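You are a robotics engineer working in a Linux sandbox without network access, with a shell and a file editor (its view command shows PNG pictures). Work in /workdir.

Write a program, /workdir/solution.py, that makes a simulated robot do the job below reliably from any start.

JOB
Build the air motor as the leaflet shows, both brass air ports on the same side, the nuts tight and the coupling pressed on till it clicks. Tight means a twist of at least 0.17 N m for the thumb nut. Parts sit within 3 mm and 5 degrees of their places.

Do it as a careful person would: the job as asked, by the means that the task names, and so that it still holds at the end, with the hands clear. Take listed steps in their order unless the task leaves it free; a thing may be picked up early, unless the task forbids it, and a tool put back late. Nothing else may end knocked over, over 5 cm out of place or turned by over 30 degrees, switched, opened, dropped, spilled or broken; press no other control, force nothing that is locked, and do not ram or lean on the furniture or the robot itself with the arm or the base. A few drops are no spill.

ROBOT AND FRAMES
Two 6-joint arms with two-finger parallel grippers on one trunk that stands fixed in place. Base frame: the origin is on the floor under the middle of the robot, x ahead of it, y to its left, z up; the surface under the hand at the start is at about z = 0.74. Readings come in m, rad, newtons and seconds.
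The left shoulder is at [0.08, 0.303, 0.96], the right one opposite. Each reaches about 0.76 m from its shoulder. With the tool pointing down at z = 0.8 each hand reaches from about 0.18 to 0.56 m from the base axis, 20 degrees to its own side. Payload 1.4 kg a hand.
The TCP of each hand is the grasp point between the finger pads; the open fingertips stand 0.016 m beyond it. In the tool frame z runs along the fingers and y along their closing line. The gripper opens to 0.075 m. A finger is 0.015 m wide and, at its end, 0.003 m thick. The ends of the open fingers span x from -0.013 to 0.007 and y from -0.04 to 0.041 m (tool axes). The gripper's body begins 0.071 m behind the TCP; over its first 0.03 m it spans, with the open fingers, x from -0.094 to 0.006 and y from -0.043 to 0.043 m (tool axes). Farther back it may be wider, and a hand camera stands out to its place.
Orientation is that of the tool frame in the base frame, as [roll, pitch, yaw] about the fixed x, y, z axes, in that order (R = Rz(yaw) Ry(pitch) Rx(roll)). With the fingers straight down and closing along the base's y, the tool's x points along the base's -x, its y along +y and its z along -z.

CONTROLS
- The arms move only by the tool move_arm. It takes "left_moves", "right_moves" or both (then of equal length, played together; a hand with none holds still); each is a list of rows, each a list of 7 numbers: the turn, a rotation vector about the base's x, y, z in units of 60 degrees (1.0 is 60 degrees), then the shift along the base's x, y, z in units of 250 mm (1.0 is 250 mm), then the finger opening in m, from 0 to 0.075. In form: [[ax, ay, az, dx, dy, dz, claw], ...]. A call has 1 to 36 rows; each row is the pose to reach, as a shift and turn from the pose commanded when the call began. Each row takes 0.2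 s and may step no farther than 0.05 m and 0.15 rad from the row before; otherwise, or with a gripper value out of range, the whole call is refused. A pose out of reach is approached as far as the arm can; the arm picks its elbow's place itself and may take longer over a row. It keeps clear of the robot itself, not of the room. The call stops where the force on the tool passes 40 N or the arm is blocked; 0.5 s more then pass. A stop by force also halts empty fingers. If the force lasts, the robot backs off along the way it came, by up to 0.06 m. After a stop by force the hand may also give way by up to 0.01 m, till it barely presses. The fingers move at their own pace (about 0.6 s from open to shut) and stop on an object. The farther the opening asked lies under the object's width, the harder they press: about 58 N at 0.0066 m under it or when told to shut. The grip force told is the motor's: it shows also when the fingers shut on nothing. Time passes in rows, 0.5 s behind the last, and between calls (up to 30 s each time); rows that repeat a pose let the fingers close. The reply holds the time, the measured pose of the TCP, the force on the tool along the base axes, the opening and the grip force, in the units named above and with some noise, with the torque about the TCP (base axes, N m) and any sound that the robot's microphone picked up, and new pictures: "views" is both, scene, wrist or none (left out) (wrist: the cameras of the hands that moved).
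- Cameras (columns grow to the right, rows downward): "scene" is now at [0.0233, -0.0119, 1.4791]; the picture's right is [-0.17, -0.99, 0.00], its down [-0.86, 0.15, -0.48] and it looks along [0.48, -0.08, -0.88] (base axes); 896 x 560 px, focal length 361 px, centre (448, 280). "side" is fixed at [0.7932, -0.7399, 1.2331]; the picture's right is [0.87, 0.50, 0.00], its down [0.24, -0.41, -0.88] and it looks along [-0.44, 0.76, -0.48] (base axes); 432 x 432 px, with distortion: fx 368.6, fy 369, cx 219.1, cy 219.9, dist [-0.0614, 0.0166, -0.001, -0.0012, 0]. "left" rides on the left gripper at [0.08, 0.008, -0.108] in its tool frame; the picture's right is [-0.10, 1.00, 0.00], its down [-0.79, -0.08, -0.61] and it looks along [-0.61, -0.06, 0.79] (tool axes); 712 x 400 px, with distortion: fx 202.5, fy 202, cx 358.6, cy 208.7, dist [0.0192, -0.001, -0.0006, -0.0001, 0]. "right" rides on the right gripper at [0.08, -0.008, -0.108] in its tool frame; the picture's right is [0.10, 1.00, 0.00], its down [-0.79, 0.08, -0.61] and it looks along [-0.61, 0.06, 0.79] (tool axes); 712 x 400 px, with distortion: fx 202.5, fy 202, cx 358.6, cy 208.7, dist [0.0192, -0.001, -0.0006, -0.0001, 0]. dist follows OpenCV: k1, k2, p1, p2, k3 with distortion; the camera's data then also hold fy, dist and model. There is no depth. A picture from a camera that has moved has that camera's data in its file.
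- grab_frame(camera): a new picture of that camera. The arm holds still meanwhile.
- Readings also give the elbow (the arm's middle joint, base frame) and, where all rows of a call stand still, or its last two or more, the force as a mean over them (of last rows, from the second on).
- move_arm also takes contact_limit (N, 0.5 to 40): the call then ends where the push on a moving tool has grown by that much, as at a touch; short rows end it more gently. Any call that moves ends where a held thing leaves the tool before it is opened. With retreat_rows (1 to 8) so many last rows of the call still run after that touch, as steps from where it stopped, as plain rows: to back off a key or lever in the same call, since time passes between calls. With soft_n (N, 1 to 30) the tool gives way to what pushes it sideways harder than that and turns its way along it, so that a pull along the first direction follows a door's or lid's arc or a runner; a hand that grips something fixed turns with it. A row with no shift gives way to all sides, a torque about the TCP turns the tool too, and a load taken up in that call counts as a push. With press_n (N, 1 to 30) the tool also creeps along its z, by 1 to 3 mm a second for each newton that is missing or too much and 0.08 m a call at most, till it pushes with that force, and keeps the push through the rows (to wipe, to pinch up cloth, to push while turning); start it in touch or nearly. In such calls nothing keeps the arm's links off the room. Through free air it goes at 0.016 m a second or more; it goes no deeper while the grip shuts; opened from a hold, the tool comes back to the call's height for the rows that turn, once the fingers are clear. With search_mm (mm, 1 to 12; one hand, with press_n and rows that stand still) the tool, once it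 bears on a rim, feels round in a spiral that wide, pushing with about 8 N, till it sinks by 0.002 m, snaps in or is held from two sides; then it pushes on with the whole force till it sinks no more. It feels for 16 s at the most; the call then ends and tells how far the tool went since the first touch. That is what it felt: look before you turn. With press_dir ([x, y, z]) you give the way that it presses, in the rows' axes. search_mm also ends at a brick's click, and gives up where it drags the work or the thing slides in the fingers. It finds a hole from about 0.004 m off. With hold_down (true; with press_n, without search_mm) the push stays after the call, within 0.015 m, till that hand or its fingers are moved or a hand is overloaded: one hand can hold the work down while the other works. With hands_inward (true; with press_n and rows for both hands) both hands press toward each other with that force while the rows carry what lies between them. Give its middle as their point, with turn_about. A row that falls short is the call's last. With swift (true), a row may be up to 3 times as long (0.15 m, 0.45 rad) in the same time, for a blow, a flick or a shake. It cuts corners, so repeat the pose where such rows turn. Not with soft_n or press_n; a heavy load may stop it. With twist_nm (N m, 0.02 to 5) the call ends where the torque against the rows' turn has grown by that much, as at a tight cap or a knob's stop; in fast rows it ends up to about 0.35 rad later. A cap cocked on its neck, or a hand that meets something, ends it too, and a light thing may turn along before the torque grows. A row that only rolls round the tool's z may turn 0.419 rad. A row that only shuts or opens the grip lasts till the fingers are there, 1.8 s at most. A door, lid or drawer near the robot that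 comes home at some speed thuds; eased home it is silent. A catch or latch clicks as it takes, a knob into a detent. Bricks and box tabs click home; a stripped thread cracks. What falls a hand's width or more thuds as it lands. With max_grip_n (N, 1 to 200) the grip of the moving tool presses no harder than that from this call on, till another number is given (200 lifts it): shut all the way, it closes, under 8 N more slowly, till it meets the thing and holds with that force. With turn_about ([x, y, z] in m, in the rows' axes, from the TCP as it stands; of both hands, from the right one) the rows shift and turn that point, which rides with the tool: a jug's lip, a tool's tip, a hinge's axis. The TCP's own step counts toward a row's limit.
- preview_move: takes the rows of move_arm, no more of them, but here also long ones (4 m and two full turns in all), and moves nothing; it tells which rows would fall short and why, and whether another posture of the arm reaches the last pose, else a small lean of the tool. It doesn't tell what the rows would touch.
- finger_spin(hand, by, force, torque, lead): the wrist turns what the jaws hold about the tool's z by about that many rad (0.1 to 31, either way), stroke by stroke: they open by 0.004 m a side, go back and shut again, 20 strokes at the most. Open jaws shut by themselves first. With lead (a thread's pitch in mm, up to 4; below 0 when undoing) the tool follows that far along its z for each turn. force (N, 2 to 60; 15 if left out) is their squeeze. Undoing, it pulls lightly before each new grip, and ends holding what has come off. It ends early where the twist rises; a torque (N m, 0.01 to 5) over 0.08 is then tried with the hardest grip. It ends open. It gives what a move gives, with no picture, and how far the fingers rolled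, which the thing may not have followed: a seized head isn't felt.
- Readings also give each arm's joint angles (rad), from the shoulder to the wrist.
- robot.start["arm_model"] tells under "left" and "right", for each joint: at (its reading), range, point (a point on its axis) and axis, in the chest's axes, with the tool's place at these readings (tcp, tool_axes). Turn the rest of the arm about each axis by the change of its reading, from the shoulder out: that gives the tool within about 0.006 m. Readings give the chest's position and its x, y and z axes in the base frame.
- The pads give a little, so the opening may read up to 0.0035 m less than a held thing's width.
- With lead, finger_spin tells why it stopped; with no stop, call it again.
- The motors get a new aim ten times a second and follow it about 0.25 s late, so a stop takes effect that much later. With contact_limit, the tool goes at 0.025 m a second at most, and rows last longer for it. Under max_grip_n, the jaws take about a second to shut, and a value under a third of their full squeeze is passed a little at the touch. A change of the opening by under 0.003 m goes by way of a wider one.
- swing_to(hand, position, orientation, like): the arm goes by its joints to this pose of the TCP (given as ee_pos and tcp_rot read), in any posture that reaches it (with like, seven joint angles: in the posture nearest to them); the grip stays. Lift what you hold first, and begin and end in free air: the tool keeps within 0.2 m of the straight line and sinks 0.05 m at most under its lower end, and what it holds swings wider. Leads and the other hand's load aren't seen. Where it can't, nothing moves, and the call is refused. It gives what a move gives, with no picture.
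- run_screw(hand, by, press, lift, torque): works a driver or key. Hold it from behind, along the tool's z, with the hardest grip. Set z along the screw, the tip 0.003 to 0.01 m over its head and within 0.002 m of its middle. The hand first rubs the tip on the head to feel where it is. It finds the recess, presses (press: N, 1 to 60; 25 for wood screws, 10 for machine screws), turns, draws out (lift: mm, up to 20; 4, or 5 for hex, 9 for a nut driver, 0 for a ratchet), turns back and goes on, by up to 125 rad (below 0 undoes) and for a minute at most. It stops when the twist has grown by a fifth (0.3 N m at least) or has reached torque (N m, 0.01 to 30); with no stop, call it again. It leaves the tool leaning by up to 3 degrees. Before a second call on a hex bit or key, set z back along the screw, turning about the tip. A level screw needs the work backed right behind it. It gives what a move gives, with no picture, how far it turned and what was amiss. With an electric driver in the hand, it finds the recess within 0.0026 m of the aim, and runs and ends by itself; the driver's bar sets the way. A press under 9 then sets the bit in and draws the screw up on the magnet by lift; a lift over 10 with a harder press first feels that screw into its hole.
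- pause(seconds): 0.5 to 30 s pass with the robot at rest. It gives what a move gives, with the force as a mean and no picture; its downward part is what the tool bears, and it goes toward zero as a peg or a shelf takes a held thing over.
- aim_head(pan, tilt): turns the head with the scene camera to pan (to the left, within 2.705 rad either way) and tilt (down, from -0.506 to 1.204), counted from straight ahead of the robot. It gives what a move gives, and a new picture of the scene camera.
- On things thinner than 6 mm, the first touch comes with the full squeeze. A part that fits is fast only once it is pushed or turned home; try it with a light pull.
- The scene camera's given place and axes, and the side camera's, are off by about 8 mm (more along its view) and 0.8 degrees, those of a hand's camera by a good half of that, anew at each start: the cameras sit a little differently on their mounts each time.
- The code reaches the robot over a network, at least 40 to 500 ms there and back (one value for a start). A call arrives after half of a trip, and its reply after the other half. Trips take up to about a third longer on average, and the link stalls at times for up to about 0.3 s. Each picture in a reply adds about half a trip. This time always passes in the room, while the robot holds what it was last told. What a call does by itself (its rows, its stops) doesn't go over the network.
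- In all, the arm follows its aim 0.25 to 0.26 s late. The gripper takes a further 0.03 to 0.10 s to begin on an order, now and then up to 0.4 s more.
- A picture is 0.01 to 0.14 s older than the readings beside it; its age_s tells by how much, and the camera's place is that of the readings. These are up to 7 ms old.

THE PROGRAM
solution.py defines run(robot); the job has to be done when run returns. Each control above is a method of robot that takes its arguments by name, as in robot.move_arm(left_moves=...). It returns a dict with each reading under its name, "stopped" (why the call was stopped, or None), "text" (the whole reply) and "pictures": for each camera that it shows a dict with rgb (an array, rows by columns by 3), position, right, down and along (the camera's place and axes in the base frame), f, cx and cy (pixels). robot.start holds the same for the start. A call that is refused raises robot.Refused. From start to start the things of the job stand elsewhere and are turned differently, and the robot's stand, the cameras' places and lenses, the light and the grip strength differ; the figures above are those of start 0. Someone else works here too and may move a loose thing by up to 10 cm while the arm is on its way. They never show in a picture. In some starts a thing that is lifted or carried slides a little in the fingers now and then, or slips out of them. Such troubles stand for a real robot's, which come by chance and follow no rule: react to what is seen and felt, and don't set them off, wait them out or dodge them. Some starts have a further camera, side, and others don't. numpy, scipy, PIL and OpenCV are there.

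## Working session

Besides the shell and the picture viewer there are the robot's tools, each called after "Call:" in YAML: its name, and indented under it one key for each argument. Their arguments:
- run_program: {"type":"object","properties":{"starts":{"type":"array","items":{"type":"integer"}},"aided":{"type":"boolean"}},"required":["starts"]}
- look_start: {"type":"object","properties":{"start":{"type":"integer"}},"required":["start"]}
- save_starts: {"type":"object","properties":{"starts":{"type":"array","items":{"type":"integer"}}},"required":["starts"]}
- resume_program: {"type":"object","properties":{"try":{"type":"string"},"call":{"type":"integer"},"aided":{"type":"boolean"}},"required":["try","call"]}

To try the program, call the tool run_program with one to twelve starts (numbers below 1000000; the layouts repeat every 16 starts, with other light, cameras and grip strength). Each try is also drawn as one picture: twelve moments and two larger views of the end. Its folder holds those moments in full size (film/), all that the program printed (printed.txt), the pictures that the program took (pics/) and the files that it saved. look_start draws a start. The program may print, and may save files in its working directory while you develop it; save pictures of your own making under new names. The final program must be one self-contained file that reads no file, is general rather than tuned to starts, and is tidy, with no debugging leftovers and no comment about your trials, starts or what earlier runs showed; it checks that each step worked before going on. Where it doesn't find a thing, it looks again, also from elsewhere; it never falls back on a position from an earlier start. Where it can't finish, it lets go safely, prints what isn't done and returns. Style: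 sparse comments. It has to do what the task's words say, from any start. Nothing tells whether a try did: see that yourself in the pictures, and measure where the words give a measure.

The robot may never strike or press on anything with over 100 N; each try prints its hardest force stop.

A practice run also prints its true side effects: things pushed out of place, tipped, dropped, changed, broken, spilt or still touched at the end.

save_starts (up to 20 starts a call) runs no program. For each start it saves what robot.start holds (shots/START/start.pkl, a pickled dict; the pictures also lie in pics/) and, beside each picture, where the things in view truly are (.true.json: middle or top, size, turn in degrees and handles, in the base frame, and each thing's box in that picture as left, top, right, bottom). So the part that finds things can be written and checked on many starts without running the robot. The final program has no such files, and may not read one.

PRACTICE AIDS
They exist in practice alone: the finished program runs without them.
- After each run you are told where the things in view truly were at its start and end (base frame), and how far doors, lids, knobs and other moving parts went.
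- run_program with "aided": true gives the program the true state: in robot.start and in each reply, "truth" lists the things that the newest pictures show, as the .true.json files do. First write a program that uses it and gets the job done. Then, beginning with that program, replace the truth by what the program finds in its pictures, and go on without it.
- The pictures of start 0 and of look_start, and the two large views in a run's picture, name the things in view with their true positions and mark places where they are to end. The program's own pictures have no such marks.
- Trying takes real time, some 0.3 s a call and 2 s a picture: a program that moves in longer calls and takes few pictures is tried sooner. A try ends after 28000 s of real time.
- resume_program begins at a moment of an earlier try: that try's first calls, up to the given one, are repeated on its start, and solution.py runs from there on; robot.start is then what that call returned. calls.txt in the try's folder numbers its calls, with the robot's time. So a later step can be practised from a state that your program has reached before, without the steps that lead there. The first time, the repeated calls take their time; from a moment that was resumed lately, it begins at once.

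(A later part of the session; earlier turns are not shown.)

```bash
cd /workdir; cat src/e_scene.py src/f_arm.py
```

```text
class ToolFrame:
    """Where a hand truly is: its reading, plus errors of the joints (fixed, sagging, wandering) and of the mounts."""
    FIXED, SAG, WANDER, SHOULDER, FLANGE = slice(0, 6), slice(6, 10), slice(10, 16), slice(16, 22), slice(22, 28)
    DRIFT = 0.15 * DEG

    def __init__(self, filt, side, reply):
        self.filter, self.side, self.shape, self.name = filt, side, Gripper(), side
        sd = np.r_[np.array([0.8, 1, 1, 3, 3, 3.5, 0.3, 0.3, 0.3, 0.4]) * DEG, [self.DRIFT] * 6,
                   spread(4, 0.6), spread(0.6, 0.5)]
        self.i, self.errors, self.q, self.key = filt.add(self, sd), np.zeros(len(sd)), None, None
        self.errors[self.SAG] = np.array([0.3, 0.25, 0.45, 1.2]) * DEG
        # The arm is set up so that the joint errors shift the tool little in the middle of its range.
        q = joints(side, pose(DOWN, SHOULDER[side] * [0, 0.7, 0] + [0.38, 0, 0.85]))
        mix = np.eye(len(sd))
        mix[16:19, self.FIXED] = -DOWN @ jacobian(side, q)[:3]
        filt.P[self.i, self.i] = mix @ filt.P[self.i, self.i] @ mix.T
        self.read(reply)

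    def read(self, reply):
        self.reading, self.shape.gap = read_pose(reply, self.side), reply[self.side + "_finger_gap"]
        q = joints(self.side, self.reading)
        if q is not None:
            if self.q is not None:
                self.forget(np.exp(-np.abs(q - self.q) / 0.5 - np.abs(q - self.q).max() / 3))
            self.q = q

    def forget(self, stay):
        i, P, stay = np.arange(28)[self.WANDER] + self.i.start, self.filter.P, np.broadcast_to(stay, 6)
        self.errors[self.WANDER] *= stay
        P[i] *= stay[:, None]
        P[:, i] *= stay
        P[i, i] += (1 - stay ** 2) * self.DRIFT ** 2

    def design(self, q):
        T, points, axes = chain(self.side, q)
        hand = apply(T, [-0.04, 0, -0.11])
        levers = [(0.3 * points[2] + 0.4 * points[3] + 0.3 * hand - points[1]) / 0.3,
                  (0.5 * points[3] + 0.4 * hand - 0.9 * points[2]) / 0.25, (hand - points[3]) / 0.1, (hand - points[4]) / 0.1]
        sag = np.zeros((6, 4))
        sag[1:5] = np.diag([r[0] * a[1] - r[1] * a[0] for r, a in zip(levers, axes[1:])])
        return np.hstack([np.eye(6), sag, np.eye(6)])

    def mounts(self, e):
        shoulder = pose(None, SHOULDER[self.side])
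        return nudge(shoulder, e[self.SHOULDER]) @ inv(shoulder), nudge(np.eye(4), e[self.FLANGE])

    def true_pose(self, q):
        e = self.errors + self.filter.x[self.i]
        stand, flange = self.mounts(e)
        return stand @ forward(self.side, q + self.design(q) @ e[:16]) @ flange

    def joints_for(self, T):
        """The joint readings at which the hand is truly at T, and the room left to the joints' ends."""
        stand, flange = self.mounts(self.errors)
        true = joints(self.side, inv(stand) @ T @ inv(flange))
        if slack(true) < -0.2:
            return None, -1.0
        q = true - self.design(true - self.errors[self.FIXED]) @ self.errors[:16]
        return q, min(slack(q), slack(true) + 0.02, 6 * trunk_room(self.side, forward(self.side, q)))

    def pose(self):
        key = self.q.tobytes() + (self.errors + self.filter.x[self.i]).tobytes()
        if key != self.key:
            self.key, self.cached = key, self.true_pose(self.q)
        return self.cached

    def jacobian(self):
        J = np.zeros((6, len(self.filter.x)))
        J[:, self.i] = np.hstack([jacobian(self.side, self.q) @ self.design(self.q),
                                  adjoint(inv(self.pose()) @ pose(None, SHOULDER[self.side])), np.eye(6)])
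        return J

    def commit(self):
        self.errors += self.filter.x[self.i]


def term(filt, outline, rel, sigma):
    """What one outline, fitted at rel, says about the filter's unknowns."""
    now, A = filt.between(outline.view.camera, outline.body)
    H, b, _ = outline.measure(rel, sigma)
    soft = np.linalg.inv(np.eye(6) + H @ np.diag(spread(0.06, 0.1) ** 2))
    return A, soft @ H, soft @ (b + H @ (twist(now, rel) + A @ filt.x))


class Match:
    def __init__(self, outline, rel, prior):
        self.outline = outline
        self.rel, self.share = outline.settle(rel, prior, (2, 1.6, 1.3, 1))
        d = twist(outline.rel, self.rel)
        self.tint, self.surprise = outline.tint(self.rel)[0, 0], d @ prior @ d
        self.score = self.share + 0.5 * self.tint - 0.008 * self.surprise


def locate(view, body, others, cov, places=(None,)):
    """The best match of a body near its expected pose, or near one of several; None if it is out of sight."""
    cov = cov + np.diag(spread(0.15, 0.15) ** 2)
    found = []
    for place in places:
        outline = Outline(view, body, others, place)
        if outline.size > 8:
            found += [(score, outline, rel) for score, rel in outline.search(cov, 3 if len(places) == 1 else 1)]
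    found.sort(key=lambda f: -f[0])
    return max((Match(outline, rel, np.linalg.inv(cov)) for _, outline, rel in found[:4]),
               key=lambda m: m.score, default=None)


class Scene:
    """All that is known about the bench."""

    def __init__(self):
        self.filter = Filter()
        self.things, self.tools, self.walls = [], [], np.zeros((0, 3))

    def add(self, kind, T, sd):
        thing = Frame(self.filter, None, T, sd, SHAPES[kind], kind)
        self.things.append(thing)
        return thing

    def all(self, kind):
        return [t for t in self.things if t.name == kind]

    def cloud(self, near, reach=0.3, without=()):
        clouds = [self.walls]
        for thing in self.things:
            T = thing.pose()
            if thing not in without and norm(T[:3, 3] - near) < reach + thing.shape.span:
                clouds.append(apply(T, thing.shape.skin))
        P = np.vstack(clouds)
        return P[norm(P - near) < reach]

    def doubt(self, camera, body, P=None):
        A = self.filter.between(camera, body)[1]
        return A @ (self.filter.P if P is None else P) @ A.T

    def fit(self, view, wanted=(), extra=3, skip=()):
        """Corrects the filter by one view, from the wanted things and a few landmarks. Returns the matches."""
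        filt, others, camera = self.filter, self.things + self.tools, view.camera
        ranked = []
        for thing in self.things:
            if thing not in skip and (thing in wanted or not isinstance(thing.parent, ToolFrame)):
                C = apply(inv(camera.pose()) @ thing.pose(), thing.shape.middle)
                if C[2] > 0.02 and view.within(view.pixels(C), -40):
                    outline = Outline(view, thing, others)
                    if outline.seen > (0.08 if thing in wanted else 0.4):
                        ranked.append((outline.size * outline.seen * DISTINCT.get(thing.shape.colour, 1), thing))
        ranked = [thing for _, thing in sorted(ranked, key=lambda r: -r[0])]
        marks = [thing for thing in ranked if thing not in wanted][:extra]
        terms, P, found = [], filt.P, {}
        for thing in ranked:
            if thing in wanted or thing in marks:
                match = locate(view, thing, others, self.doubt(camera, thing, P))
                if match and match.share > 0.42 and match.score > (0.52 if thing in wanted else 0.65):
                    found[thing] = match
                    terms.append(term(filt, match.outline, match.rel, 1))
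                    P = filt.solve(terms)
        outlines = [Outline(view, thing, others) for thing in found]
        for sigma in (1.3, 1, 1):
            terms = [term(filt, o, filt.between(camera, o.body)[0], sigma) for o in outlines if o.size > 4]
            filt.solve(terms)
        filt.commit(terms)
        return found


DISTINCT = {"metal": 0.4, "orange": 0.5, "white": 0.15}
# ---------------------------------------------------------------- moving the arms

STIFFNESS = np.array([80, 80, 80, 40, 10, 10])
STICK = 2.4 * MM


class Trouble(Exception):
    """A step has failed in a way that the caller may be able to mend."""


def camera_mount(side):
    s = 1 if side == "left" else -1
    return rigid(pose(np.array([[-0.0975 * s, -0.7866, -0.6097], [0.9952, -0.077 * s, -0.0597 * s], [0, -0.6126, 0.7904]]),
                      [0.08, 0.008 * s, -0.1066]))


class Arm:
    """One arm. Poses given to it are true poses of the tool."""

    def __init__(self, robot, scene, side):
        self.robot, self.scene, self.side = robot, scene, side
        self.tool = ToolFrame(scene.filter, side, robot.start)
        self.camera = Frame(scene.filter, self.tool, camera_mount(side), spread(4, 0.4))
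        self.command, self.opening, self.held, self.other = self.tool.reading, 0.075, None, None
        self.reply, self.load, self.trim = robot.start, 0.0, np.zeros(3)
        self.home = pose(tool_axes(0), [0.24, np.sign(SHOULDER[side][1]) * 0.44, 0.95])
        scene.tools.append(self.tool)

    def pose(self):
        return self.tool.pose()

    def reach(self, *poses):
        return min(self.tool.joints_for(T)[1] for T in poses)

    def outward(self, T):
        return unit((T[:3, 3] - SHOULDER[self.side]) * [1, 1, 0])

    def take(self, reply):
        self.reply = reply
        for tool in self.scene.tools:
            tool.read(reply)
        return reply

    def play(self, commands, opening=None, **options):
        self.opening = self.opening if opening is None else opening
        for i in range(0, len(commands), 36):
            part = commands[i:i + 36]
            rows = [[*(rotvec(T[:3, :3] @ self.command[:3, :3].T) / (60 * DEG)).tolist(),
                     *((T[:3, 3] - self.command[:3, 3]) / 0.25).tolist(), float(self.opening)] for T in part]
            reply = self.take(self.robot.move_arm(**{self.side + "_moves": rows}, **options))
            self.command = self.tool.reading if reply["stopped"] else part[-1]
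            if reply["stopped"]:
                break
        return reply

    def aim(self, T, push=0.0):
        """The joint command that holds the hand at T under its load while it pushes down."""
        q, room = self.tool.joints_for(T)
        if room < -0.01:
            raise Trouble("a pose is out of reach")
        force = (self.load - push) * T[2, :3]
        point = apply(self.held.rel, self.held.shape.middle) if self.held else np.array([0, 0, 0.016])
        return q + jacobian(self.side, q).T @ np.r_[force, np.cross(point, force)] / STIFFNESS

    def follow(self, poses, opening=None, step=0.04, hold=2, push=0.0, **options):
        """Goes through the poses, from each to the next by its joints."""
        commands, q = [self.command], joints(self.side, self.command)
        for T in poses:
            goal = np.clip(self.aim(T, push), Q_MIN - [0, 0, 0.06, 0, 0, 0], Q_MAX)
            q = goal if q is None else q
            d = twist(commands[-1], forward(self.side, goal))
            n = max(1, int(np.ceil(max(norm(d[:3]) / step, norm(d[3:]) / 0.14))))
            while True:
                part = [forward(self.side, q + (goal - q) * (i + 1) / n) for i in range(n)]
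                steps = np.array([twist(a, b) for a, b in zip([commands[-1], *part], part)])
                if norm(steps[:, :3]).max() < 0.048 and norm(steps[:, 3:]).max() < 0.147 or n > 80:
                    break
                n += 1
            commands, q = commands + part, goal
        return self.play(commands[1:] + commands[-1:] * hold, opening, **options)

    def line(self, T, opening=None, step=0.02, **options):
        start = self.pose()
        n = max(1, int(np.ceil(norm(T[:3, 3] - start[:3, 3]) / step)))
        return self.follow([blend(start, T, (i + 1) / n) for i in range(n)], opening, **options)

    def miss(self, T):
        return T[:3, 3] - self.pose()[:3, 3]

    def sink(self, T, gain=0.0, **options):
        """A step down to T. The joints stick, so the command leads by the trim, which is learnt in free air."""
        self.line(shifted(T, self.trim), **options)
        self.trim = np.clip(self.trim + gain * self.miss(T), -0.012, 0.012)
        return self.miss(T)

    def resync(self, T):
        """Having come to T in free air, takes any large miss as an error in the remembered command."""
        error = forward(self.side, self.tool.joints_for(T)[0]) @ inv(self.tool.reading)
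        if norm(self.miss(T)) > 0.007 or norm(rotvec(error[:3, :3])) > 1.5 * DEG:
            self.command = inv(error) @ self.command
            return True
        return False

    def relax(self):
        """Takes the lead out of the command, so that the hand stays where it is when it is shaken."""
        self.follow([self.pose()], hold=1)

    def fingers(self, opening, **options):
        return self.play([self.command], opening, **options)

    def view(self):
        return View(self.robot.grab_frame(camera=self.side)["pictures"][self.side], self.camera)

    def look(self, *wanted, **options):
        self.last = self.view()
        return self.scene.fit(self.last, wanted, **options)

    def surface(self, T=None):
        """Points on the hand, the forearm and the upper arm."""
        T = self.pose() if T is None else T
        t = np.linspace(0, 1, 7)[:, None, None, None]
        hand = [(p[:, None] * t + p * (1 - t)).reshape(-1, 3) for p in Gripper.pieces(self.tool.shape.gap)]
        hand = np.unique(np.round(np.vstack(hand) / 0.008), axis=0) * 0.008
        points = chain(self.side, self.tool.joints_for(T)[0])[1]
        bones = np.vstack([np.linspace(points[i], points[i + 1], 9) for i in (1, 2, 3)])
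        ball = 0.04 * unit(np.array(block(*[(-1, 0, 1)] * 3), float))
        return np.vstack([apply(T, hand), (bones[:, None] + ball).reshape(-1, 3)])

    def clearance(self, T, gap, points):
        low = min(apply(T, p)[:, 2].min() for p in Gripper.pieces(gap)[::-1]) - TABLE
        return min(low, Gripper.distance(apply(inv(T), points), gap))

    def outline(self, T):
        """Corners of the hand and its load."""
        P = np.vstack(Gripper.pieces(self.opening))
        return apply(T, np.vstack([P, apply(self.held.rel, self.held.shape.corners)]) if self.held else P)

    def raised(self, T, level):
        """Poses that take the hand and its load from T up above a level, drawing in where the reach ends."""
        path, inward = [], -self.outward(T)
        need = level - self.outline(T)[:, 2].min()
        for _ in range(int(np.ceil(need / 0.03))):
            T = shifted(T, UP * need / np.ceil(need / 0.03))
            for _ in range(12):
                if self.reach(T) > 0.015:
                    break
                T = shifted(T, inward * 0.004)
            path.append(T)
        return path

    def route_room(self, poses, gap):
        """The least room that the hand and its load have along a route, not counting its tight ends."""
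        qs = [self.tool.joints_for(T) for T in poses]
        if min(room for _, room in qs[1:]) < 0:
            return -1.0
        points = np.vstack([self.scene.cloud(self.pose()[:3, 3], 2, [self.held]), self.other.surface()])
        load = self.held and ConvexHull(apply(self.held.rel, self.held.shape.corners)).equations
        least = 0.03
        for (a, _), (b, _) in zip(qs, qs[1:]):
            for t in np.linspace(0, 1, int(np.abs(b - a).max() / 0.04) + 2)[1:]:
                T = self.tool.true_pose(a + t * (b - a))
                near = points[np.abs(points - T[:3, 3]).max(1) < 0.28]
                room = self.clearance(T, gap, near)
                if self.held:
                    P = apply(inv(T), near[norm(near - T[:3, 3]) < 0.11])
                    room = min(room, self.outline(T)[:, 2].min() - TABLE, *(P @ load[:, :3].T + load[:, 3]).max(1))
                ends = min(norm(T[:3, 3] - E[:3, 3]) for E in (poses[0], poses[-1]))
                least = min(least, room + max(0, 0.014 - 0.25 * ends))
        return least

    def travel(self, T, opening=None):
        """Goes to T through free air."""
        start, best = self.pose(), (-1.0, None)
        gap = max(self.tool.shape.gap, self.opening if opening is None else opening)
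        routes = [(None, []), (0.79, []), (0.845, []), (0.88, []), (0.86, [self.home])]
        for level, via in routes:
            poses = [*self.raised(start, level), *via, *self.raised(T, level)[::-1], T] if level else [T]
            room = self.route_room([start, *poses], gap)
            best = max(best, (room, poses), key=lambda b: b[0])
            if room > 0.012:
                break
        if best[0] < 0.003:
            raise Trouble("no free way for the %s arm" % self.side)
        self.follow(best[1], opening, hold=4)
        self.trim = -STICK * UP
        if self.resync(T):
            self.follow([T])

    def park(self):
        if norm(self.pose()[:3, 3] - self.home[:3, 3]) > 0.02:
            self.travel(self.home)
```

```bash
cd /workdir; cat src/g_grasp.py src/h_job.py
```

```text
# ---------------------------------------------------------------- choosing a grip

class Grip:
    """Where a part is gripped: how low the fingertips reach on it, its width there, and from which headings."""

    def __init__(self, tip, width, turns=None, back=0.0):
        self.tip, self.width, self.back = tip * MM, width * MM, back * MM
        self.turns = None if turns is None else np.array([t + k for t in turns for k in (0, 180)]) * DEG
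        self.wide, self.narrow = min(0.075, self.width + 0.022), self.width + 0.008

    def tool(self, turn, tilt):
        """The tool's pose in the part's frame."""
        R = tool_axes(turn, tilt)
        pad = np.array([4 * MM * np.clip(tilt / (30 * DEG), -1, 1), 0, 0.016])
        return pose(R, rz(turn) @ [-self.back, 0, self.tip] - R @ pad)


GRIPS = {"base": Grip(5, 54, (-33, 33)), "cylinder": Grip(16, 54, (-33, 33)), "plate": Grip(2.5, 54, (-30, 0, 30)),
         "rotor": Grip(55, 10, range(0, 180, 15)), "bearing": Grip(4.5, 26), "vane": Grip(28, 3, (0,), 1.5), "nut": Grip(15, 24),
         "coupling": Grip(10, 22)}
SHAFT = Grip(63, 10, range(0, 180, 15))
WEIGHTS = {"base": 4.0, "cylinder": 1.7, "plate": 2.5, "rotor": 2.5, "bearing": 0.2, "vane": 0.0, "nut": 0.4, "coupling": 0.3}
TILTS = np.array([0, 10, 20, 30, 38, 45, 50, 55, 60, -15]) * DEG
AROUND = np.arange(-180, 180, 15) * DEG


def strain(arm, T, gap, points, rise, least=0.0025):
    """The cost of coming down to T from rise above it; infinite where that cannot be done."""
    room = arm.reach(T)
    if room < 0.03:
        return np.inf
    room = min(room, arm.reach(shifted(T, UP * rise)))
    if room < 0.03 or arm.reach(shifted(T, 0.01 * arm.outward(T))) < 0:
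        return np.inf
    floor = min(apply(T, p)[:, 2].min() for p in Gripper.BODY) - TABLE - 0.006
    P = apply(inv(T), points)
    free = min(floor, *(Gripper.distance(P - h * T[2, :3], gap) for h in (0, 0.012, 0.03)))
    if free < least:
        return np.inf
    return 0.04 / room + 0.003 / (free - least + 0.001) + 0.1 * abs(arm.tool.joints_for(T)[0][5])


class Plan:
    def __init__(self, cost, arm, thing, grip, hold, target):
        self.cost, self.arm, self.thing, self.grip, self.hold, self.target = cost, arm, thing, grip, hold, target


def plan_carry(scene, arms, thing, targets, rise, tilts=(-15, 60), grip=None, headings=AROUND, sweep=0.0):
    """The best way to take a thing and bring it down to one of the targets, or None."""
    grip, here, best = grip or GRIPS[thing.name], thing.pose(), None
    points = [scene.cloud(T[:3, 3], 0.3, [thing]) for T in (here, targets[0])]
    own = thing.shape.skin[thing.shape.skin[:, 2] > grip.tip + 0.03]
    for arm in arms:
        for tilt in TILTS[(TILTS >= tilts[0] * DEG) & (TILTS <= tilts[1] * DEG)]:
            base = 1.5 * tilt ** 2 + 0.3 * (tilt < 0)
            if best and best.cost < base:
                continue
            ends = None
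            for turn in AROUND if grip.turns is None else grip.turns:
                hold = grip.tool(turn, tilt)
                cost = base + strain(arm, here @ hold, grip.wide, points[0], 0.025)
                if cost == np.inf or Gripper.distance(apply(inv(hold), own), grip.wide, False) < 0.001:
                    continue
                if grip.turns is not None:
                    ends = [(strain(arm, T @ hold, grip.narrow, points[1], rise, -0.001), T @ hold) for T in targets]
                elif ends is None:
                    ends = [T @ grip.tool(a, tilt) for T in targets for a in headings]
                    ends = [(strain(arm, T, grip.narrow, points[1], rise, -0.001), T) for T in ends]
                more, end = min(ends, key=lambda e: e[0])
                if sweep and more < np.inf:
                    more += max(strain(arm, here @ pose(rz(a)) @ hold, grip.width, points[0], rise)
                                for a in np.linspace(0, sweep, 6)[1:-1])
                if cost + more < (best.cost if best else np.inf):
                    best = Plan(cost + more, arm, thing, grip, hold, end @ inv(hold))
    return best
# ---------------------------------------------------------------- the job

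def note(*words):
    pass


class Seat:
    """Where a part belongs on another. Heights over it: where the part first meets something, and is let go."""

    def __init__(self, on, place, entry, release=0.0, tilts=(-15, 30), turn=0.0, headings=AROUND, stages=()):
        self.stages = np.array(stages) * MM
        self.on, self.rel = on, pose(rz(turn), np.array(place) * MM)
        self.entry, self.release, self.tilts, self.headings = entry * MM, release * MM, tilts, headings

    def pose(self):
        return self.on.pose() @ self.rel

    def targets(self, thing, height=0.0):
        period = thing.shape.period or 2 * np.pi
        return [self.pose() @ pose(rz(a), UP * height) for a in np.arange(0, 2 * np.pi - 0.01, period)]


class Job:
    def __init__(self, robot):
        self.robot, self.scene = robot, Scene()
        self.filter = self.scene.filter
        self.left, self.right = self.arms = [Arm(robot, self.scene, side) for side in SHOULDER]
        self.left.other, self.right.other = self.right, self.left
        self.world = Frame(self.filter, None, np.eye(4), np.zeros(6))
        self.built = []
        for arm in self.arms:
            match = locate(View(robot.start["pictures"][arm.side], arm.camera), arm.tool, [],
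                           self.scene.doubt(arm.camera, arm.tool))
            self.filter.commit([term(self.filter, match.outline, match.rel, 1)])

    # ------------------------------------------------------------ taking and leaving

    def come_to(self, plan):
        """Brings the open fingers round a thing."""
        arm, thing, grip = plan.arm, plan.thing, plan.grip
        arm.other.park()

        def goal(height=0.0):
            return shifted(thing.pose() @ plan.hold, UP * height)

        top = apply(thing.pose(), thing.shape.corners)[:, 2].max()
        arm.travel(arm.raised(goal(), max(top + 0.02, arm.outline(goal())[:, 2].min() + 0.045))[-1], grip.wide)
        if thing not in arm.look(thing):
            raise Trouble("the %s is not where it was" % thing.name)
        arm.follow([*arm.raised(goal(0.02), arm.outline(arm.pose())[:, 2].min() - 0.01)[::-1], goal(0.02)])
        arm.sink(goal(0.012), 0.8)
        arm.look(thing)
        arm.sink(goal(0.004), 0.7)
        note("  at grip", mm(arm.sink(goal())))
        arm.relax()
        note("  relaxed", mm(arm.miss(goal())))
        arm.look(thing)

    def pick(self, plan):
        arm, thing, grip = plan.arm, plan.thing, plan.grip
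        self.come_to(plan)
        gap = arm.fingers(0)[arm.side + "_finger_gap"]
        note("closed", gap, mm(arm.miss(thing.pose() @ plan.hold)))
        self.clasp(arm, thing, grip)
        arm.load = WEIGHTS[thing.name]
        path = arm.raised(arm.pose(), arm.outline(arm.pose())[:, 2].min() + 0.025)
        arm.follow(path, step=0.015)
        note("  lifted", thing.name, mm(arm.miss(path[-1])), state(arm))
        arm.look(thing)

    def clasp(self, arm, thing, grip):
        thing.attach(arm.tool)
        arm.held = thing
        thing.loosen(spread([0.4, 2, 0.3], [2, 0.7, 2]), arm.pose())
        arm.tool.forget(0.7)
        point = [0, 0, grip.tip + 0.004]
        self.filter.constrain(arm.tool, thing, lambda T: [apply(T, point)[1], T[1, 2]], [0.2 * MM, 0.4 * DEG])
        if thing.name == "vane":
            self.filter.constrain(arm.tool, thing, lambda T: T[1, 0], 0.3 * DEG)

    def release(self, arm, opening):
        thing, arm.held, arm.load = arm.held, None, 0.0
        arm.relax()
        thing.attach(self.world)
        arm.fingers(opening)
        arm.tool.forget(0.7)
        return thing

    def stand(self, thing, level=TABLE):
        """Takes in that a thing stands upright on a level."""
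        thing.loosen(spread([1, 1, 3], [3, 3, 1.5]))
        self.filter.constrain(self.world, thing, lambda T: [T[2, 3] - level, T[2, 0], T[2, 1]], [0.05 * MM, 1e-3, 1e-3])

    def back_off(self, arm, height=0.03):
        path = arm.raised(arm.pose(), arm.outline(arm.pose())[:, 2].min() + height)
        arm.follow(path, step=0.02)
        arm.resync(path[-1])

    def set_down(self, plan):
        arm, thing = plan.arm, plan.thing

        def goal(height):
            return shifted(plan.target, UP * height) @ inv(thing.rel)

        arm.travel(goal(0.02))
        arm.look(thing)
        arm.sink(goal(0.008), 0.8)
        arm.sink(goal(0.001))
        arm.sink(goal(-0.001), push=arm.load, step=0.005)
        note("  set down", mm(arm.miss(goal(0))), state(arm))
        self.release(arm, plan.grip.wide)
        self.stand(thing)
        self.back_off(arm)
        arm.look(thing)

    def free_spots(self, without, near, avoid=0.0):
        """Places on the bench that both hands reach from above, the roomiest first."""
        P = self.scene.cloud(np.array([0.3, 0, TABLE]), 0.5, without)[::3, :2]
        spots = np.array([(x, y) for x in np.arange(0.24, 0.42, 0.02) for y in np.arange(-0.16, 0.161, 0.02)])
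        far = np.max([norm(spots - s[:2]) for s in SHOULDER.values()], 0)
        room = np.array([norm(P - s).min() for s in spots])
        score = np.minimum(room, 0.11) - 0.1 * norm(spots - near) - 2 * np.maximum(far - 0.41 - avoid, 0)
        return [np.r_[s, TABLE] for s in spots[np.argsort(-score)]]

    def fetch(self, thing, targets, rise, tilts, headings=AROUND):
        """Takes a thing so that it can be put on one of the targets, moving it nearer first if need be."""
        for _ in range(3):
            plan = plan_carry(self.scene, self.arms, thing, targets(), rise, tilts, None, headings)
            if plan:
                note("PLAN", thing.name, plan.arm.side, "%.2f" % plan.cost, show(thing.pose() @ plan.hold), show(plan.target @ plan.hold))
                self.pick(plan)
                return plan
            spot = self.free_spots([thing], [0.34, 0], 0.03)[0]
            turns = AROUND[::2] if thing.shape.period else [0]
            plan = plan_carry(self.scene, self.arms, thing, [pose(rz(a), spot) for a in turns], 0.025)
            if not plan:
                break
            note("RELAY", thing.name, plan.arm.side, "%.2f" % plan.cost, show(thing.pose() @ plan.hold), show(plan.target @ plan.hold))
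            self.pick(plan)
            self.set_down(plan)
        raise Trouble("no hand can take the %s" % thing.name)

    # ------------------------------------------------------------ fitting parts

    def place_base(self):
        base = self.base = self.scene.all("base")[0]
        spot = self.free_spots([base], [0.3, 0])[0]
        vanes = np.mean([v.pose()[:3, 3] for v in self.scene.all("vane")], 0)
        away = spot - min(SHOULDER.values(), key=lambda s: norm(s - vanes))
        yaw = np.arctan2(away[1], away[0]) + np.pi / 2
        self.set_down(self.fetch(base, lambda: [pose(rz(yaw + a * DEG), spot) for a in (0, -10, 10)], 0.025, (-15, 60)))
        self.built = [base]

    def over(self, plan, seat, height, offset=(0, 0), turn=0.0):
        """The tool's pose that holds the part at a height over its seat."""
        return seat.pose() @ plan.turn @ pose(rz(turn), [*offset, height]) @ inv(plan.thing.rel)

    def height(self, thing, seat):
        return (inv(seat.pose()) @ thing.pose())[2, 3]

    def carry_to(self, thing, seat):
        plan = self.fetch(thing, lambda: seat.targets(thing, seat.release), seat.entry - seat.release + 0.02, seat.tilts,
                          seat.headings)
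        plan.turn = pose(rz(heading(inv(seat.pose()) @ plan.target)))
        top = max(apply(t.pose(), t.shape.corners)[:, 2].max() for t in self.built)
        arm, T = plan.arm, self.over(plan, seat, seat.entry + 0.02)
        arm.travel([T, *arm.raised(T, top + 0.012)][-1])
        arm.look(thing, *self.built)
        return plan

    def line_up(self, plan, seat, entry, offset=(0, 0)):
        """Brings the part to rest just over an opening."""
        arm = plan.arm

        def goal(height):
            return self.over(plan, seat, entry + height, offset)

        arm.line(goal(0.016))
        arm.trim = -STICK * UP
        arm.sink(goal(0.009), 0.8)
        arm.sink(goal(0.005), 0.6)
        arm.look(plan.thing, *self.built)
        arm.sink(goal(0.003), 0.5)
        note("  lined up", mm(arm.sink(goal(0.0015), 0.5)), state(arm))

    def wiggle(self, plan, seat, height, radius, push, offset=(0, 0)):
        """Pushes the part toward a height while circling and twisting it, which frees it from a chamfer."""
        arm, turn = plan.arm, (1.5 if plan.thing.shape.period else 6) * DEG
        angles = np.arange(19) * np.pi / 3
        radii = radius * np.minimum(angles / (2 * np.pi), 1) * np.minimum((angles[-1] - angles) / 3, 1)
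        arm.follow([shifted(self.over(plan, seat, height, offset + r * np.array([np.cos(a), np.sin(a)]), turn * np.sin(a * 2 / 3)),
                            arm.trim * [1, 1, 0]) for a, r in zip(angles, radii)], push=push)

    def lower(self, plan, seat, height, offset=(0, 0), radii=(0.002, 0.004), slack=0.0015):
        """Lets the part down to a height. Says whether it got there."""
        plan.arm.sink(self.over(plan, seat, height, offset), step=0.003)
        note("  lower", plan.thing.name, mm(height), mm((inv(seat.pose() @ plan.turn) @ plan.thing.pose())[:3, 3]), state(plan.arm))
        for radius in radii:
            if self.height(plan.thing, seat) < height + slack:
                break
            self.wiggle(plan, seat, height, radius, 2, offset)
            note("  wiggle", mm(radius), mm((inv(seat.pose() @ plan.turn) @ plan.thing.pose())[:3, 3]), state(plan.arm))
        return self.height(plan.thing, seat) < height + slack

    def enter(self, plan, seat, entry, depth):
        for _ in range(3):
            self.line_up(plan, seat, entry)
            if self.lower(plan, seat, entry - depth):
                return
            self.base.loosen(spread([0.7, 0.7, 0], [0, 0, 0.7]))
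            plan.thing.loosen(spread([0.4, 0, 0.4], [0, 1.5, 0]), plan.arm.pose())
        raise Trouble("the %s does not go in" % plan.thing.name)

    def seat(self, thing, seat, turn, sd):
        thing.reset(seat.on, seat.rel @ turn, sd)
        self.built.append(thing)

    def inspect(self, arm, thing, seat):
        """The part's pose over its seat, as the hand's camera sees it."""
        self.base.loosen(spread([0.7, 0.7, 0], [0, 0, 0.7]))
        thing.loosen(spread([0.3, 0.3, 3], [2, 2, 0]))
        found = arm.look(thing, *self.built)
        T = inv(seat.pose()) @ thing.pose()
        note("INSPECT", thing.name, thing in found, show(T))
        return T

    def press(self, arm, T, force, opening):
        """Pushes with the fingertips, which touch at the tool pose T."""
        arm.line(shifted(T, UP * 0.012), opening)
        arm.trim = -STICK * UP
        arm.sink(shifted(T, UP * 0.006), 0.8)
        for push in np.linspace(0, force, 3):
            miss = arm.sink(T, push=push, step=0.01)
            note("  press", push, mm(miss), state(arm))
        arm.sink(T)

    def fit(self, thing, seat, sd):
        plan = self.carry_to(thing, seat)
        arm = plan.arm
        tips = apply(inv(thing.rel), [0, 0, 0.016])[2]
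        self.enter(plan, seat, seat.entry, min(0.006, seat.entry - seat.release, tips))
        for height in seat.stages:
            if not self.lower(plan, seat, height):
                raise Trouble("the %s sticks" % thing.name)
        if not seat.release:
            note("  home", mm(arm.sink(self.over(plan, seat, 0), push=arm.load + 3)), state(arm))
            arm.sink(self.over(plan, seat, 0), push=arm.load)
        self.release(arm, plan.grip.narrow)
        self.back_off(arm, 0.03)
        self.seat(thing, seat, plan.turn, sd)
        self.inspect(arm, thing, seat)
        return plan

    def turn_rotor(self, rotor, by):
        here = rotor.pose()
        plan = plan_carry(self.scene, self.arms, rotor, [here @ pose(rz(by))], 0.02, (0, 0), SHAFT, sweep=by)
        if not plan:
            raise Trouble("no hand can turn the rotor")
        arm = plan.arm
        note("TURN", by / DEG, arm.side, show(here @ plan.hold))
        self.come_to(plan)
        arm.fingers(0)
        hold, start = inv(rotor.pose()) @ arm.pose(), arm.pose()
        arm.follow([rotor.pose() @ pose(rz(a)) @ hold for a in np.linspace(0, by, 2 + int(abs(by) / 0.13))[1:]])
        done = by + wrap(heading(arm.pose()) - heading(start) - by)
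        note("  turned", done / DEG, state(arm))
        arm.relax()
        arm.fingers(SHAFT.wide)
        rotor.rel = rotor.rel @ pose(rz(done))
        rotor.loosen(spread([0.2, 0.2, 0.2], [0.4, 0.4, 2]))
        self.base.loosen(spread([0.5, 0.5, 0], [0, 0, 0.7]))
        self.back_off(arm, 0.025)
        arm.look(rotor, *self.built)
        note("  rotor", show(rotor.rel))

    def fit_vane(self, vane, rotor, slot):
        angle = wrap(np.pi / 2 - heading(rotor.rel) - slot * np.pi / 2)
        if abs(angle) > 8 * DEG:
            self.turn_rotor(rotor, angle)
        a = slot * np.pi / 2
        seat = Seat(rotor, [14.4 * np.cos(a), 14.4 * np.sin(a), 8.5], 39.7, 16, (30, 45), a, stages=(26, 16))
        self.fit(vane, seat, spread([1.2, 0.2, 0.3], [0.5, 1.5, 2]))
```

```bash
cd /workdir; cat dev/hook.py dev/util.py dev/common.py dev/mk.sh dev/lg.sh dev/mont.py; echo ------; cat dev/t5.py; echo -----; cat dev/t10.py; echo ----; cat dev/t9.py; cat dev/t8.py
```

```text
# ---- dev hook
np.set_printoptions(precision=3,suppress=True,linewidth=170)
_log=open('dev.log','a',buffering=1)
class Spy:
    def __init__(s,robot,n=0): s.r=robot; s.n=n; s.start=robot.start; s.Refused=robot.Refused; s.clock=0; s.truth=None
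    def __getattr__(s,k):
        f=getattr(s.r,k)
        def g(**kw):
            r=f(**kw); s.n+=1; s.clock=r.get('clock',s.clock); s.truth=r.get('truth',s.truth)
            extra=[l for l in r['text'].split('\n') if not l.startswith(('left_','right_','clock','chest','head','left joints','right joints','truth'))]
            if k!='grab_frame' and (extra or r['stopped']): note('  <%s>'%k,extra)
            return r
        return g
SPY=None
def note(*w): print('%4d %6.1f'%(SPY.n,SPY.clock),*w,file=_log)
_fit=Scene.fit
def err(t):
    if not SPY.truth: return ''
    c=apply(t.pose(),[0,-0.0015*(t.name in('base','cylinder')),t.shape.height/2]); L=[x for x in SPY.truth if x['name'].split()[-1]==t.name]
    if not L: return '?'
    x=min(L,key=lambda x:norm(c-x['centre'])); return 'E%s%s z%.0f-%.0f'%(t.name[:2],mm(c-x['centre']),*(np.array(x['foot_top_z'])*1e3-740))+(' t%s'%x['tilt'] if x['tilt'] else '')+(' y%.0f'%(wrap(heading(t.pose())-x['yaw']*DEG,t.shape.period)/DEG) if t.shape.period else '')
def _spyfit(s,view,wanted=(),**kw):
    snap=io.BytesIO(); _P(snap).dump((s,view,wanted,kw)); open('v%04d.pkl'%SPY.n,'wb').write(snap.getvalue()) if SNAP else 0
    t0=time.time(); before=view.camera.pose(); rel={t:inv(before)@t.pose() for t in wanted}; found=_fit(s,view,wanted,**kw); after=view.camera.pose()
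    outs=[Outline(view,t,s.things+s.tools) for t in dict.fromkeys([*found,*wanted])]
    note('  look',getattr(view.camera.parent,'side','head')[0],'%.1fs'%(time.time()-t0),' '.join('%s%s %.2f/%.2f/%.0f'%(t.name[:4],'*'*(t in wanted),m.share,m.tint,m.surprise) for t,m in found.items()),'MISS' if set(wanted)-set(found) else '',*[t.name for t in wanted if t not in found],
         *['| d%s %s'%(t.name[:3],f6(twist(rel[t],inv(after)@t.pose()))) for t in wanted[:1]],*[err(t) for t in wanted[:2]])
    cv2.imwrite('raw%04d.png'%SPY.n,view.rgb[...,::-1]); cv2.imwrite('o%04d.jpg'%SPY.n,draw(view,[(o,o.rel) for o in outs if len(o.P)]),[1,90])
    return found
Scene.fit=_spyfit
SNAP=True
_play=Arm.play
def _spyplay(s,commands,opening=None,**kw):
    r=_play(s,commands,opening,**kw)
    with open('moves.pkl','ab') as f: pickle.dump(dict(n=SPY.n,side=s.side,cmd=s.command,read=s.tool.reading,F=r[s.side+'_wrist_force'],Tq=r[s.side+'_torque'],held=s.held and s.held.name,kw=kw,true=s.pose()),f)
    return r
Arm.play=_spyplay
_carry=Job.carry_to
def _spycarry(s,*a,**kw):
    s.plan=_carry(s,*a,**kw); checkpoint(s,'held'); return s.plan
Job.carry_to=_spycarry
def checkpoint(job,name=''):
    save(job,'ck%d.pkl'%SPY.n); note('CHECKPOINT',SPY.n,name)
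def from_truth(job,T):
    sc=job.scene
    for n in 'base cylinder plate rotor nut coupling bearing vane'.split():
        for t in T.get(n,[]):
            Tt=pose(rz(t['yaw']*DEG),[*t['centre'][:2],t['foot_top_z'][0]])
            if n in('base','cylinder'): Tt=Tt@pose(None,[0,0.0015,0])
            sc.add(n,Tt,spread([0.6,0.6,0.05 if n not in('bearing','vane') else 0.3],[0.05,0.05,0.5 if SHAPES[n].period else 0.01] if n!='vane' else [1.5,1,1]))
    v=np.mean([t['centre'] for t in T['vane']],0); a=rz(T['vane'][0]['yaw']*DEG)
    sc.add('vane rack',pose(a,[*v[:2],0.74]),spread([1,1,0.05],[0.05,0.05,0.5]))
    b=np.mean([t['centre'] for t in T['bearing']],0)
    sc.add('bearing rack',pose(a,np.r_[b[:2],0.74]+a@[0,0.03,0]),spread([1,1,0.05],[0.05,0.05,0.5]))
    sc.walls=np.array([[0.71+0.6*z,y,0.74+z] for z in np.arange(0,0.27,0.02) for y in np.arange(-0.2,0.2,0.02)])
def state(arm): 
    r=arm.reply; s=arm.side
    return 'read-cmd %s F %s Tq %s gap %.4f'%(mm(arm.tool.reading[:3,3]-arm.command[:3,3]),r[s+'_wrist_force'],r[s+'_torque'],r[s+'_finger_gap'])
def begin(robot,resume=None):
    global SPY
    SPY=Spy(robot,int(resume.split('ck')[-1][:-4]) if resume else 0)
    return load('/workdir/runs/'+resume,SPY) if resume else Job(SPY)
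def draw(v,outs,s=2,box=None):
    im=cv2.resize(v.rgb[...,::-1],None,fx=s,fy=s,interpolation=cv2.INTER_CUBIC)
    for o,rel in outs:
        for p,w in zip(v.pixels(apply(rel,o.P)),o.weight): cv2.circle(im,tuple(np.round(((p+0.5)*s-0.5)*16).astype(int).tolist()),8*(s>3)+4,(0,0,255) if w>=1 else (0,255,255),-1,cv2.LINE_AA,4)
    return im if box is None else im[box[1]*s:box[3]*s,box[0]*s:box[2]*s]
def truth(r):
    T={}
    for t in r['truth']: T.setdefault(t['name'].split()[-1],[]).append(t)
    return T
def f6(d): return np.round(np.asarray(d)*[1e3,1e3,1e3,57.3,57.3,57.3],1).tolist()
def mm(p): return np.round(np.asarray(p)*1e3,1).tolist()
def show(T): return '%s yaw %.1f lean %.1f'%(mm(T[:3,3]),heading(T)/DEG,lean(T)/DEG)
class Fx:
    def __init__(s,T,shape=None,name=''): s.T=T; s.shape=shape; s.name=name
    def pose(s): return s.T
import pickle,io,time,json,os
class _P(pickle.Pickler):
    def persistent_id(s,o):
        if isinstance(o,Shape): return 'shape:'+[k for k,v in SHAPES.items() if v is o][0]
        if type(o).__name__=='Spy': return 'robot:'
        if isinstance(o,type) and globals().get(o.__name__) is o and o.__module__==Scene.__module__: return 'class:'+o.__name__
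        if isinstance(o,View): o.maps={}; o.__dict__.pop('oriented',None); o.__dict__.pop('tone',None)
class _U(pickle.Unpickler):
    robot=None
    def persistent_load(s,p):
        k,n=p.split(':'); return SHAPES[n] if k=='shape' else globals()[n] if k=='class' else s.robot
def save(o,path):
    with open(path,'wb') as f: _P(f).dump(o)
def load(path,robot=None):
    with open(path,'rb') as f:
        u=_U(f); u.robot=robot; return u.load()
import sys,pickle,json,glob,time,os
import numpy as np
np.set_printoptions(precision=3,suppress=True,linewidth=170)
for f in sorted(glob.glob('/workdir/src/*.py')): exec(compile(open(f).read(),f,'exec'))
exec(compile(open('/workdir/dev/util.py').read(),'util','exec'))
def moves(run):
    f=open(glob.glob('/workdir/runs/%s*/moves.pkl'%run)[0],'rb'); M={}
    try:
        while 1: m=pickle.load(f); M[m['n']]=m
    except EOFError: return M
#!/bin/bash
# usage: mk.sh experiment.py
cd /workdir; for f in src/*.py dev/util.py dev/hook.py "$@"; do cat $f; echo; echo; done > solution.py; python3 -m py_compile solution.py && echo built
#!/bin/bash
# lg.sh run from-pattern : log with looks cut down
f=$(ls -d /workdir/runs/$1*/ | head -1)dev.log
sed -n "/${2:-.}/,\$p" $f | sed -E 's/ [a-z]{3,4} [0-9.-]+\/[0-9.-]+\/[0-9]+//g; s/ Tq \[[^]]*\]//; s/, /,/g; s/ [0-9.]+s / /' | cut -c1-${3:-210}
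import sys,cv2,numpy as np,glob
# mont.py run n1 n2 ... [box=x0,y0,x1,y1 in original px] [s=scale] [raw=1] [c=cols]
run=glob.glob('/workdir/runs/%s*'%sys.argv[1])[0]; o=dict(a.split('=') for a in sys.argv[2:] if '=' in a); ns=[int(a) for a in sys.argv[2:] if '=' not in a]
box=[int(v) for v in o.get('box','276,120,436,260').split(',')]; s=float(o.get('s',3)); c=int(o.get('c',3)); ims=[]
for n in ns:
    if 'raw' in o:
        p=sorted(glob.glob(run+'/raw%04d.png'%n))[0]; im=cv2.imread(p); k=1
    else: im=cv2.imread(run+'/o%04d.jpg'%n); k=2
    im=cv2.resize(im[box[1]*k:box[3]*k,box[0]*k:box[2]*k],None,fx=s/k,fy=s/k,interpolation=cv2.INTER_CUBIC if s>=k else cv2.INTER_AREA)
    if 'g' in o: im=(255*(im/255.)**float(o['g'])).astype(np.uint8)
    cv2.putText(im,str(n),(4,14),0,0.5,(255,255,255)); ims.append(im)
while len(ims)%c: ims.append(ims[0]*0)
cv2.imwrite('/workdir/w/a.png',np.vstack([np.hstack(ims[i:i+c]) for i in range(0,len(ims),c)]))
------
def run(robot):
    job=begin(robot); sc=job.scene; from_truth(job,truth(robot.start))
    for a in job.arms:
        a.travel(pose(tool_axes(-0.5*np.sign(SHOULDER[a.side][1]),20*DEG),[0.42,0.6*SHOULDER[a.side][1],0.9])); a.look(extra=6); a.park()
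    job.place_base(); checkpoint(job,'base')
    self=job; thing=sc.all('bearing')[1]; seat=Seat(job.base,[0,0,8],8,4)
    GRIPS['bearing']=Grip(4.5,26)
    plan=self.carry_to(thing,seat); arm=plan.arm
    self.enter(plan,seat,0.008,0.0045,offsets=[(0,0)])
    for push in(0,2,5,10,15,0):
        arm.sink(self.over(plan,seat,0.0035),push=push); note('push',push,'h',self.height(thing,seat)*1e3,state(arm)); 
        if push in(0,15): arm.tool.forget(0.3); arm.look(thing,job.base)
    self.release(arm,0.034); self.back_off(arm,0.015); self.seat(thing,seat,plan.turn,spread(0.2,0.3)); self.inspect(arm,thing,seat)
    R=tool_axes(heading(arm.pose())+np.pi)
    for f in(5,15):
        self.press(arm,pose(R,seat.pose()[:3,3]+UP*0.024),f,0.015)
        self.back_off(arm,0.02); arm.fingers(0.04); self.inspect(arm,thing,seat)
    checkpoint(job,'bearing')
-----
def run(robot):
    job=begin(robot,'019_start12/ck118.pkl'); sc=job.scene; base=job.base; rotor=sc.all('rotor')[0]
    for i,v in enumerate(sc.all('vane')):
        job.fit_vane(v,rotor,(1-i)%4); checkpoint(job,'vane')
----
def run(robot):
    job=begin(robot); arm=job.right; rng=np.random.default_rng(0); out=[]
    while len(out)<450:
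        T=pose(tool_axes(rng.uniform(-110,130)*DEG,rng.uniform(-15,60)*DEG),[rng.uniform(0.2,0.36),rng.uniform(-0.4,0.2),rng.uniform(0.76,0.95)])
        q=joints('right',T)
        if slack(q)<0.03: continue
        W=chain('right',q)[1][3]
        if W[0]>0.26: continue
        row=[*(rotvec(T[:3,:3]@arm.command[:3,:3].T)/(60*DEG)).tolist(),*((T[:3,3]-arm.command[:3,3])/0.25).tolist(),0.05]
        try: t=robot.preview_move(right_moves=[row])['text']
        except robot.Refused as e: t='REF '+str(e)
        out.append((T,q,t))
    pickle.dump(out,open('prev.pkl','wb'))
def run(robot):
    job=begin(robot,'012_start12/ck25.pkl'); sc=job.scene
    self=job; thing=sc.all('bearing')[1]; seat=Seat(job.base,[0,0,8],8,3.5,headings=[0,np.pi])
    GRIPS['bearing']=Grip(4.5,26)
    plan=self.carry_to(thing,seat); arm=plan.arm; t0=plan.turn
    def rep(tag):
        T=inv(seat.pose()@t0)@thing.pose(); note('  ',tag,f6(twist(np.eye(4),T)),state(arm))
    def at(h,off=(0,0),r=(0,0,0)): return seat.pose()@plan.turn@pose(rot(np.array(r)*DEG),[off[0]*MM,off[1]*MM,h*MM])@inv(thing.rel)
    def S(poses,push): arm.follow([shifted(T,arm.trim*[1,1,0]) for T in poses],push=push)
    for tilt in [(0,0),(0,0),(0,1.5),(0,-1.5),(1.5,0),(-1.5,0),(0,0)]:
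        plan.turn=t0@pose(rot(np.r_[tilt,0]*DEG)); note('TRIAL',tilt)
        job.base.loosen(spread([.5,.5,0],[0,0,.5])); thing.loosen(spread(.2,1))
        self.line_up(plan,seat,0.008)
        if not self.lower(plan,seat,0.0035,radii=[0.002]):
            arm.look(thing,job.base)
            S([at(4.5,(0,0),(0,0,a)) for a in (0,4,8,4,0,-4,-8,-4,0)],2); rep('twist')
            S([at(4.5,(0,0),(r*np.cos(a),r*np.sin(a),0)) for a,r in zip(np.arange(13)*np.pi/3,[1,2,2,2,2,2,2,2,2,2,2,1,0])],2); rep('tilt')
        arm.look(thing,job.base)
```

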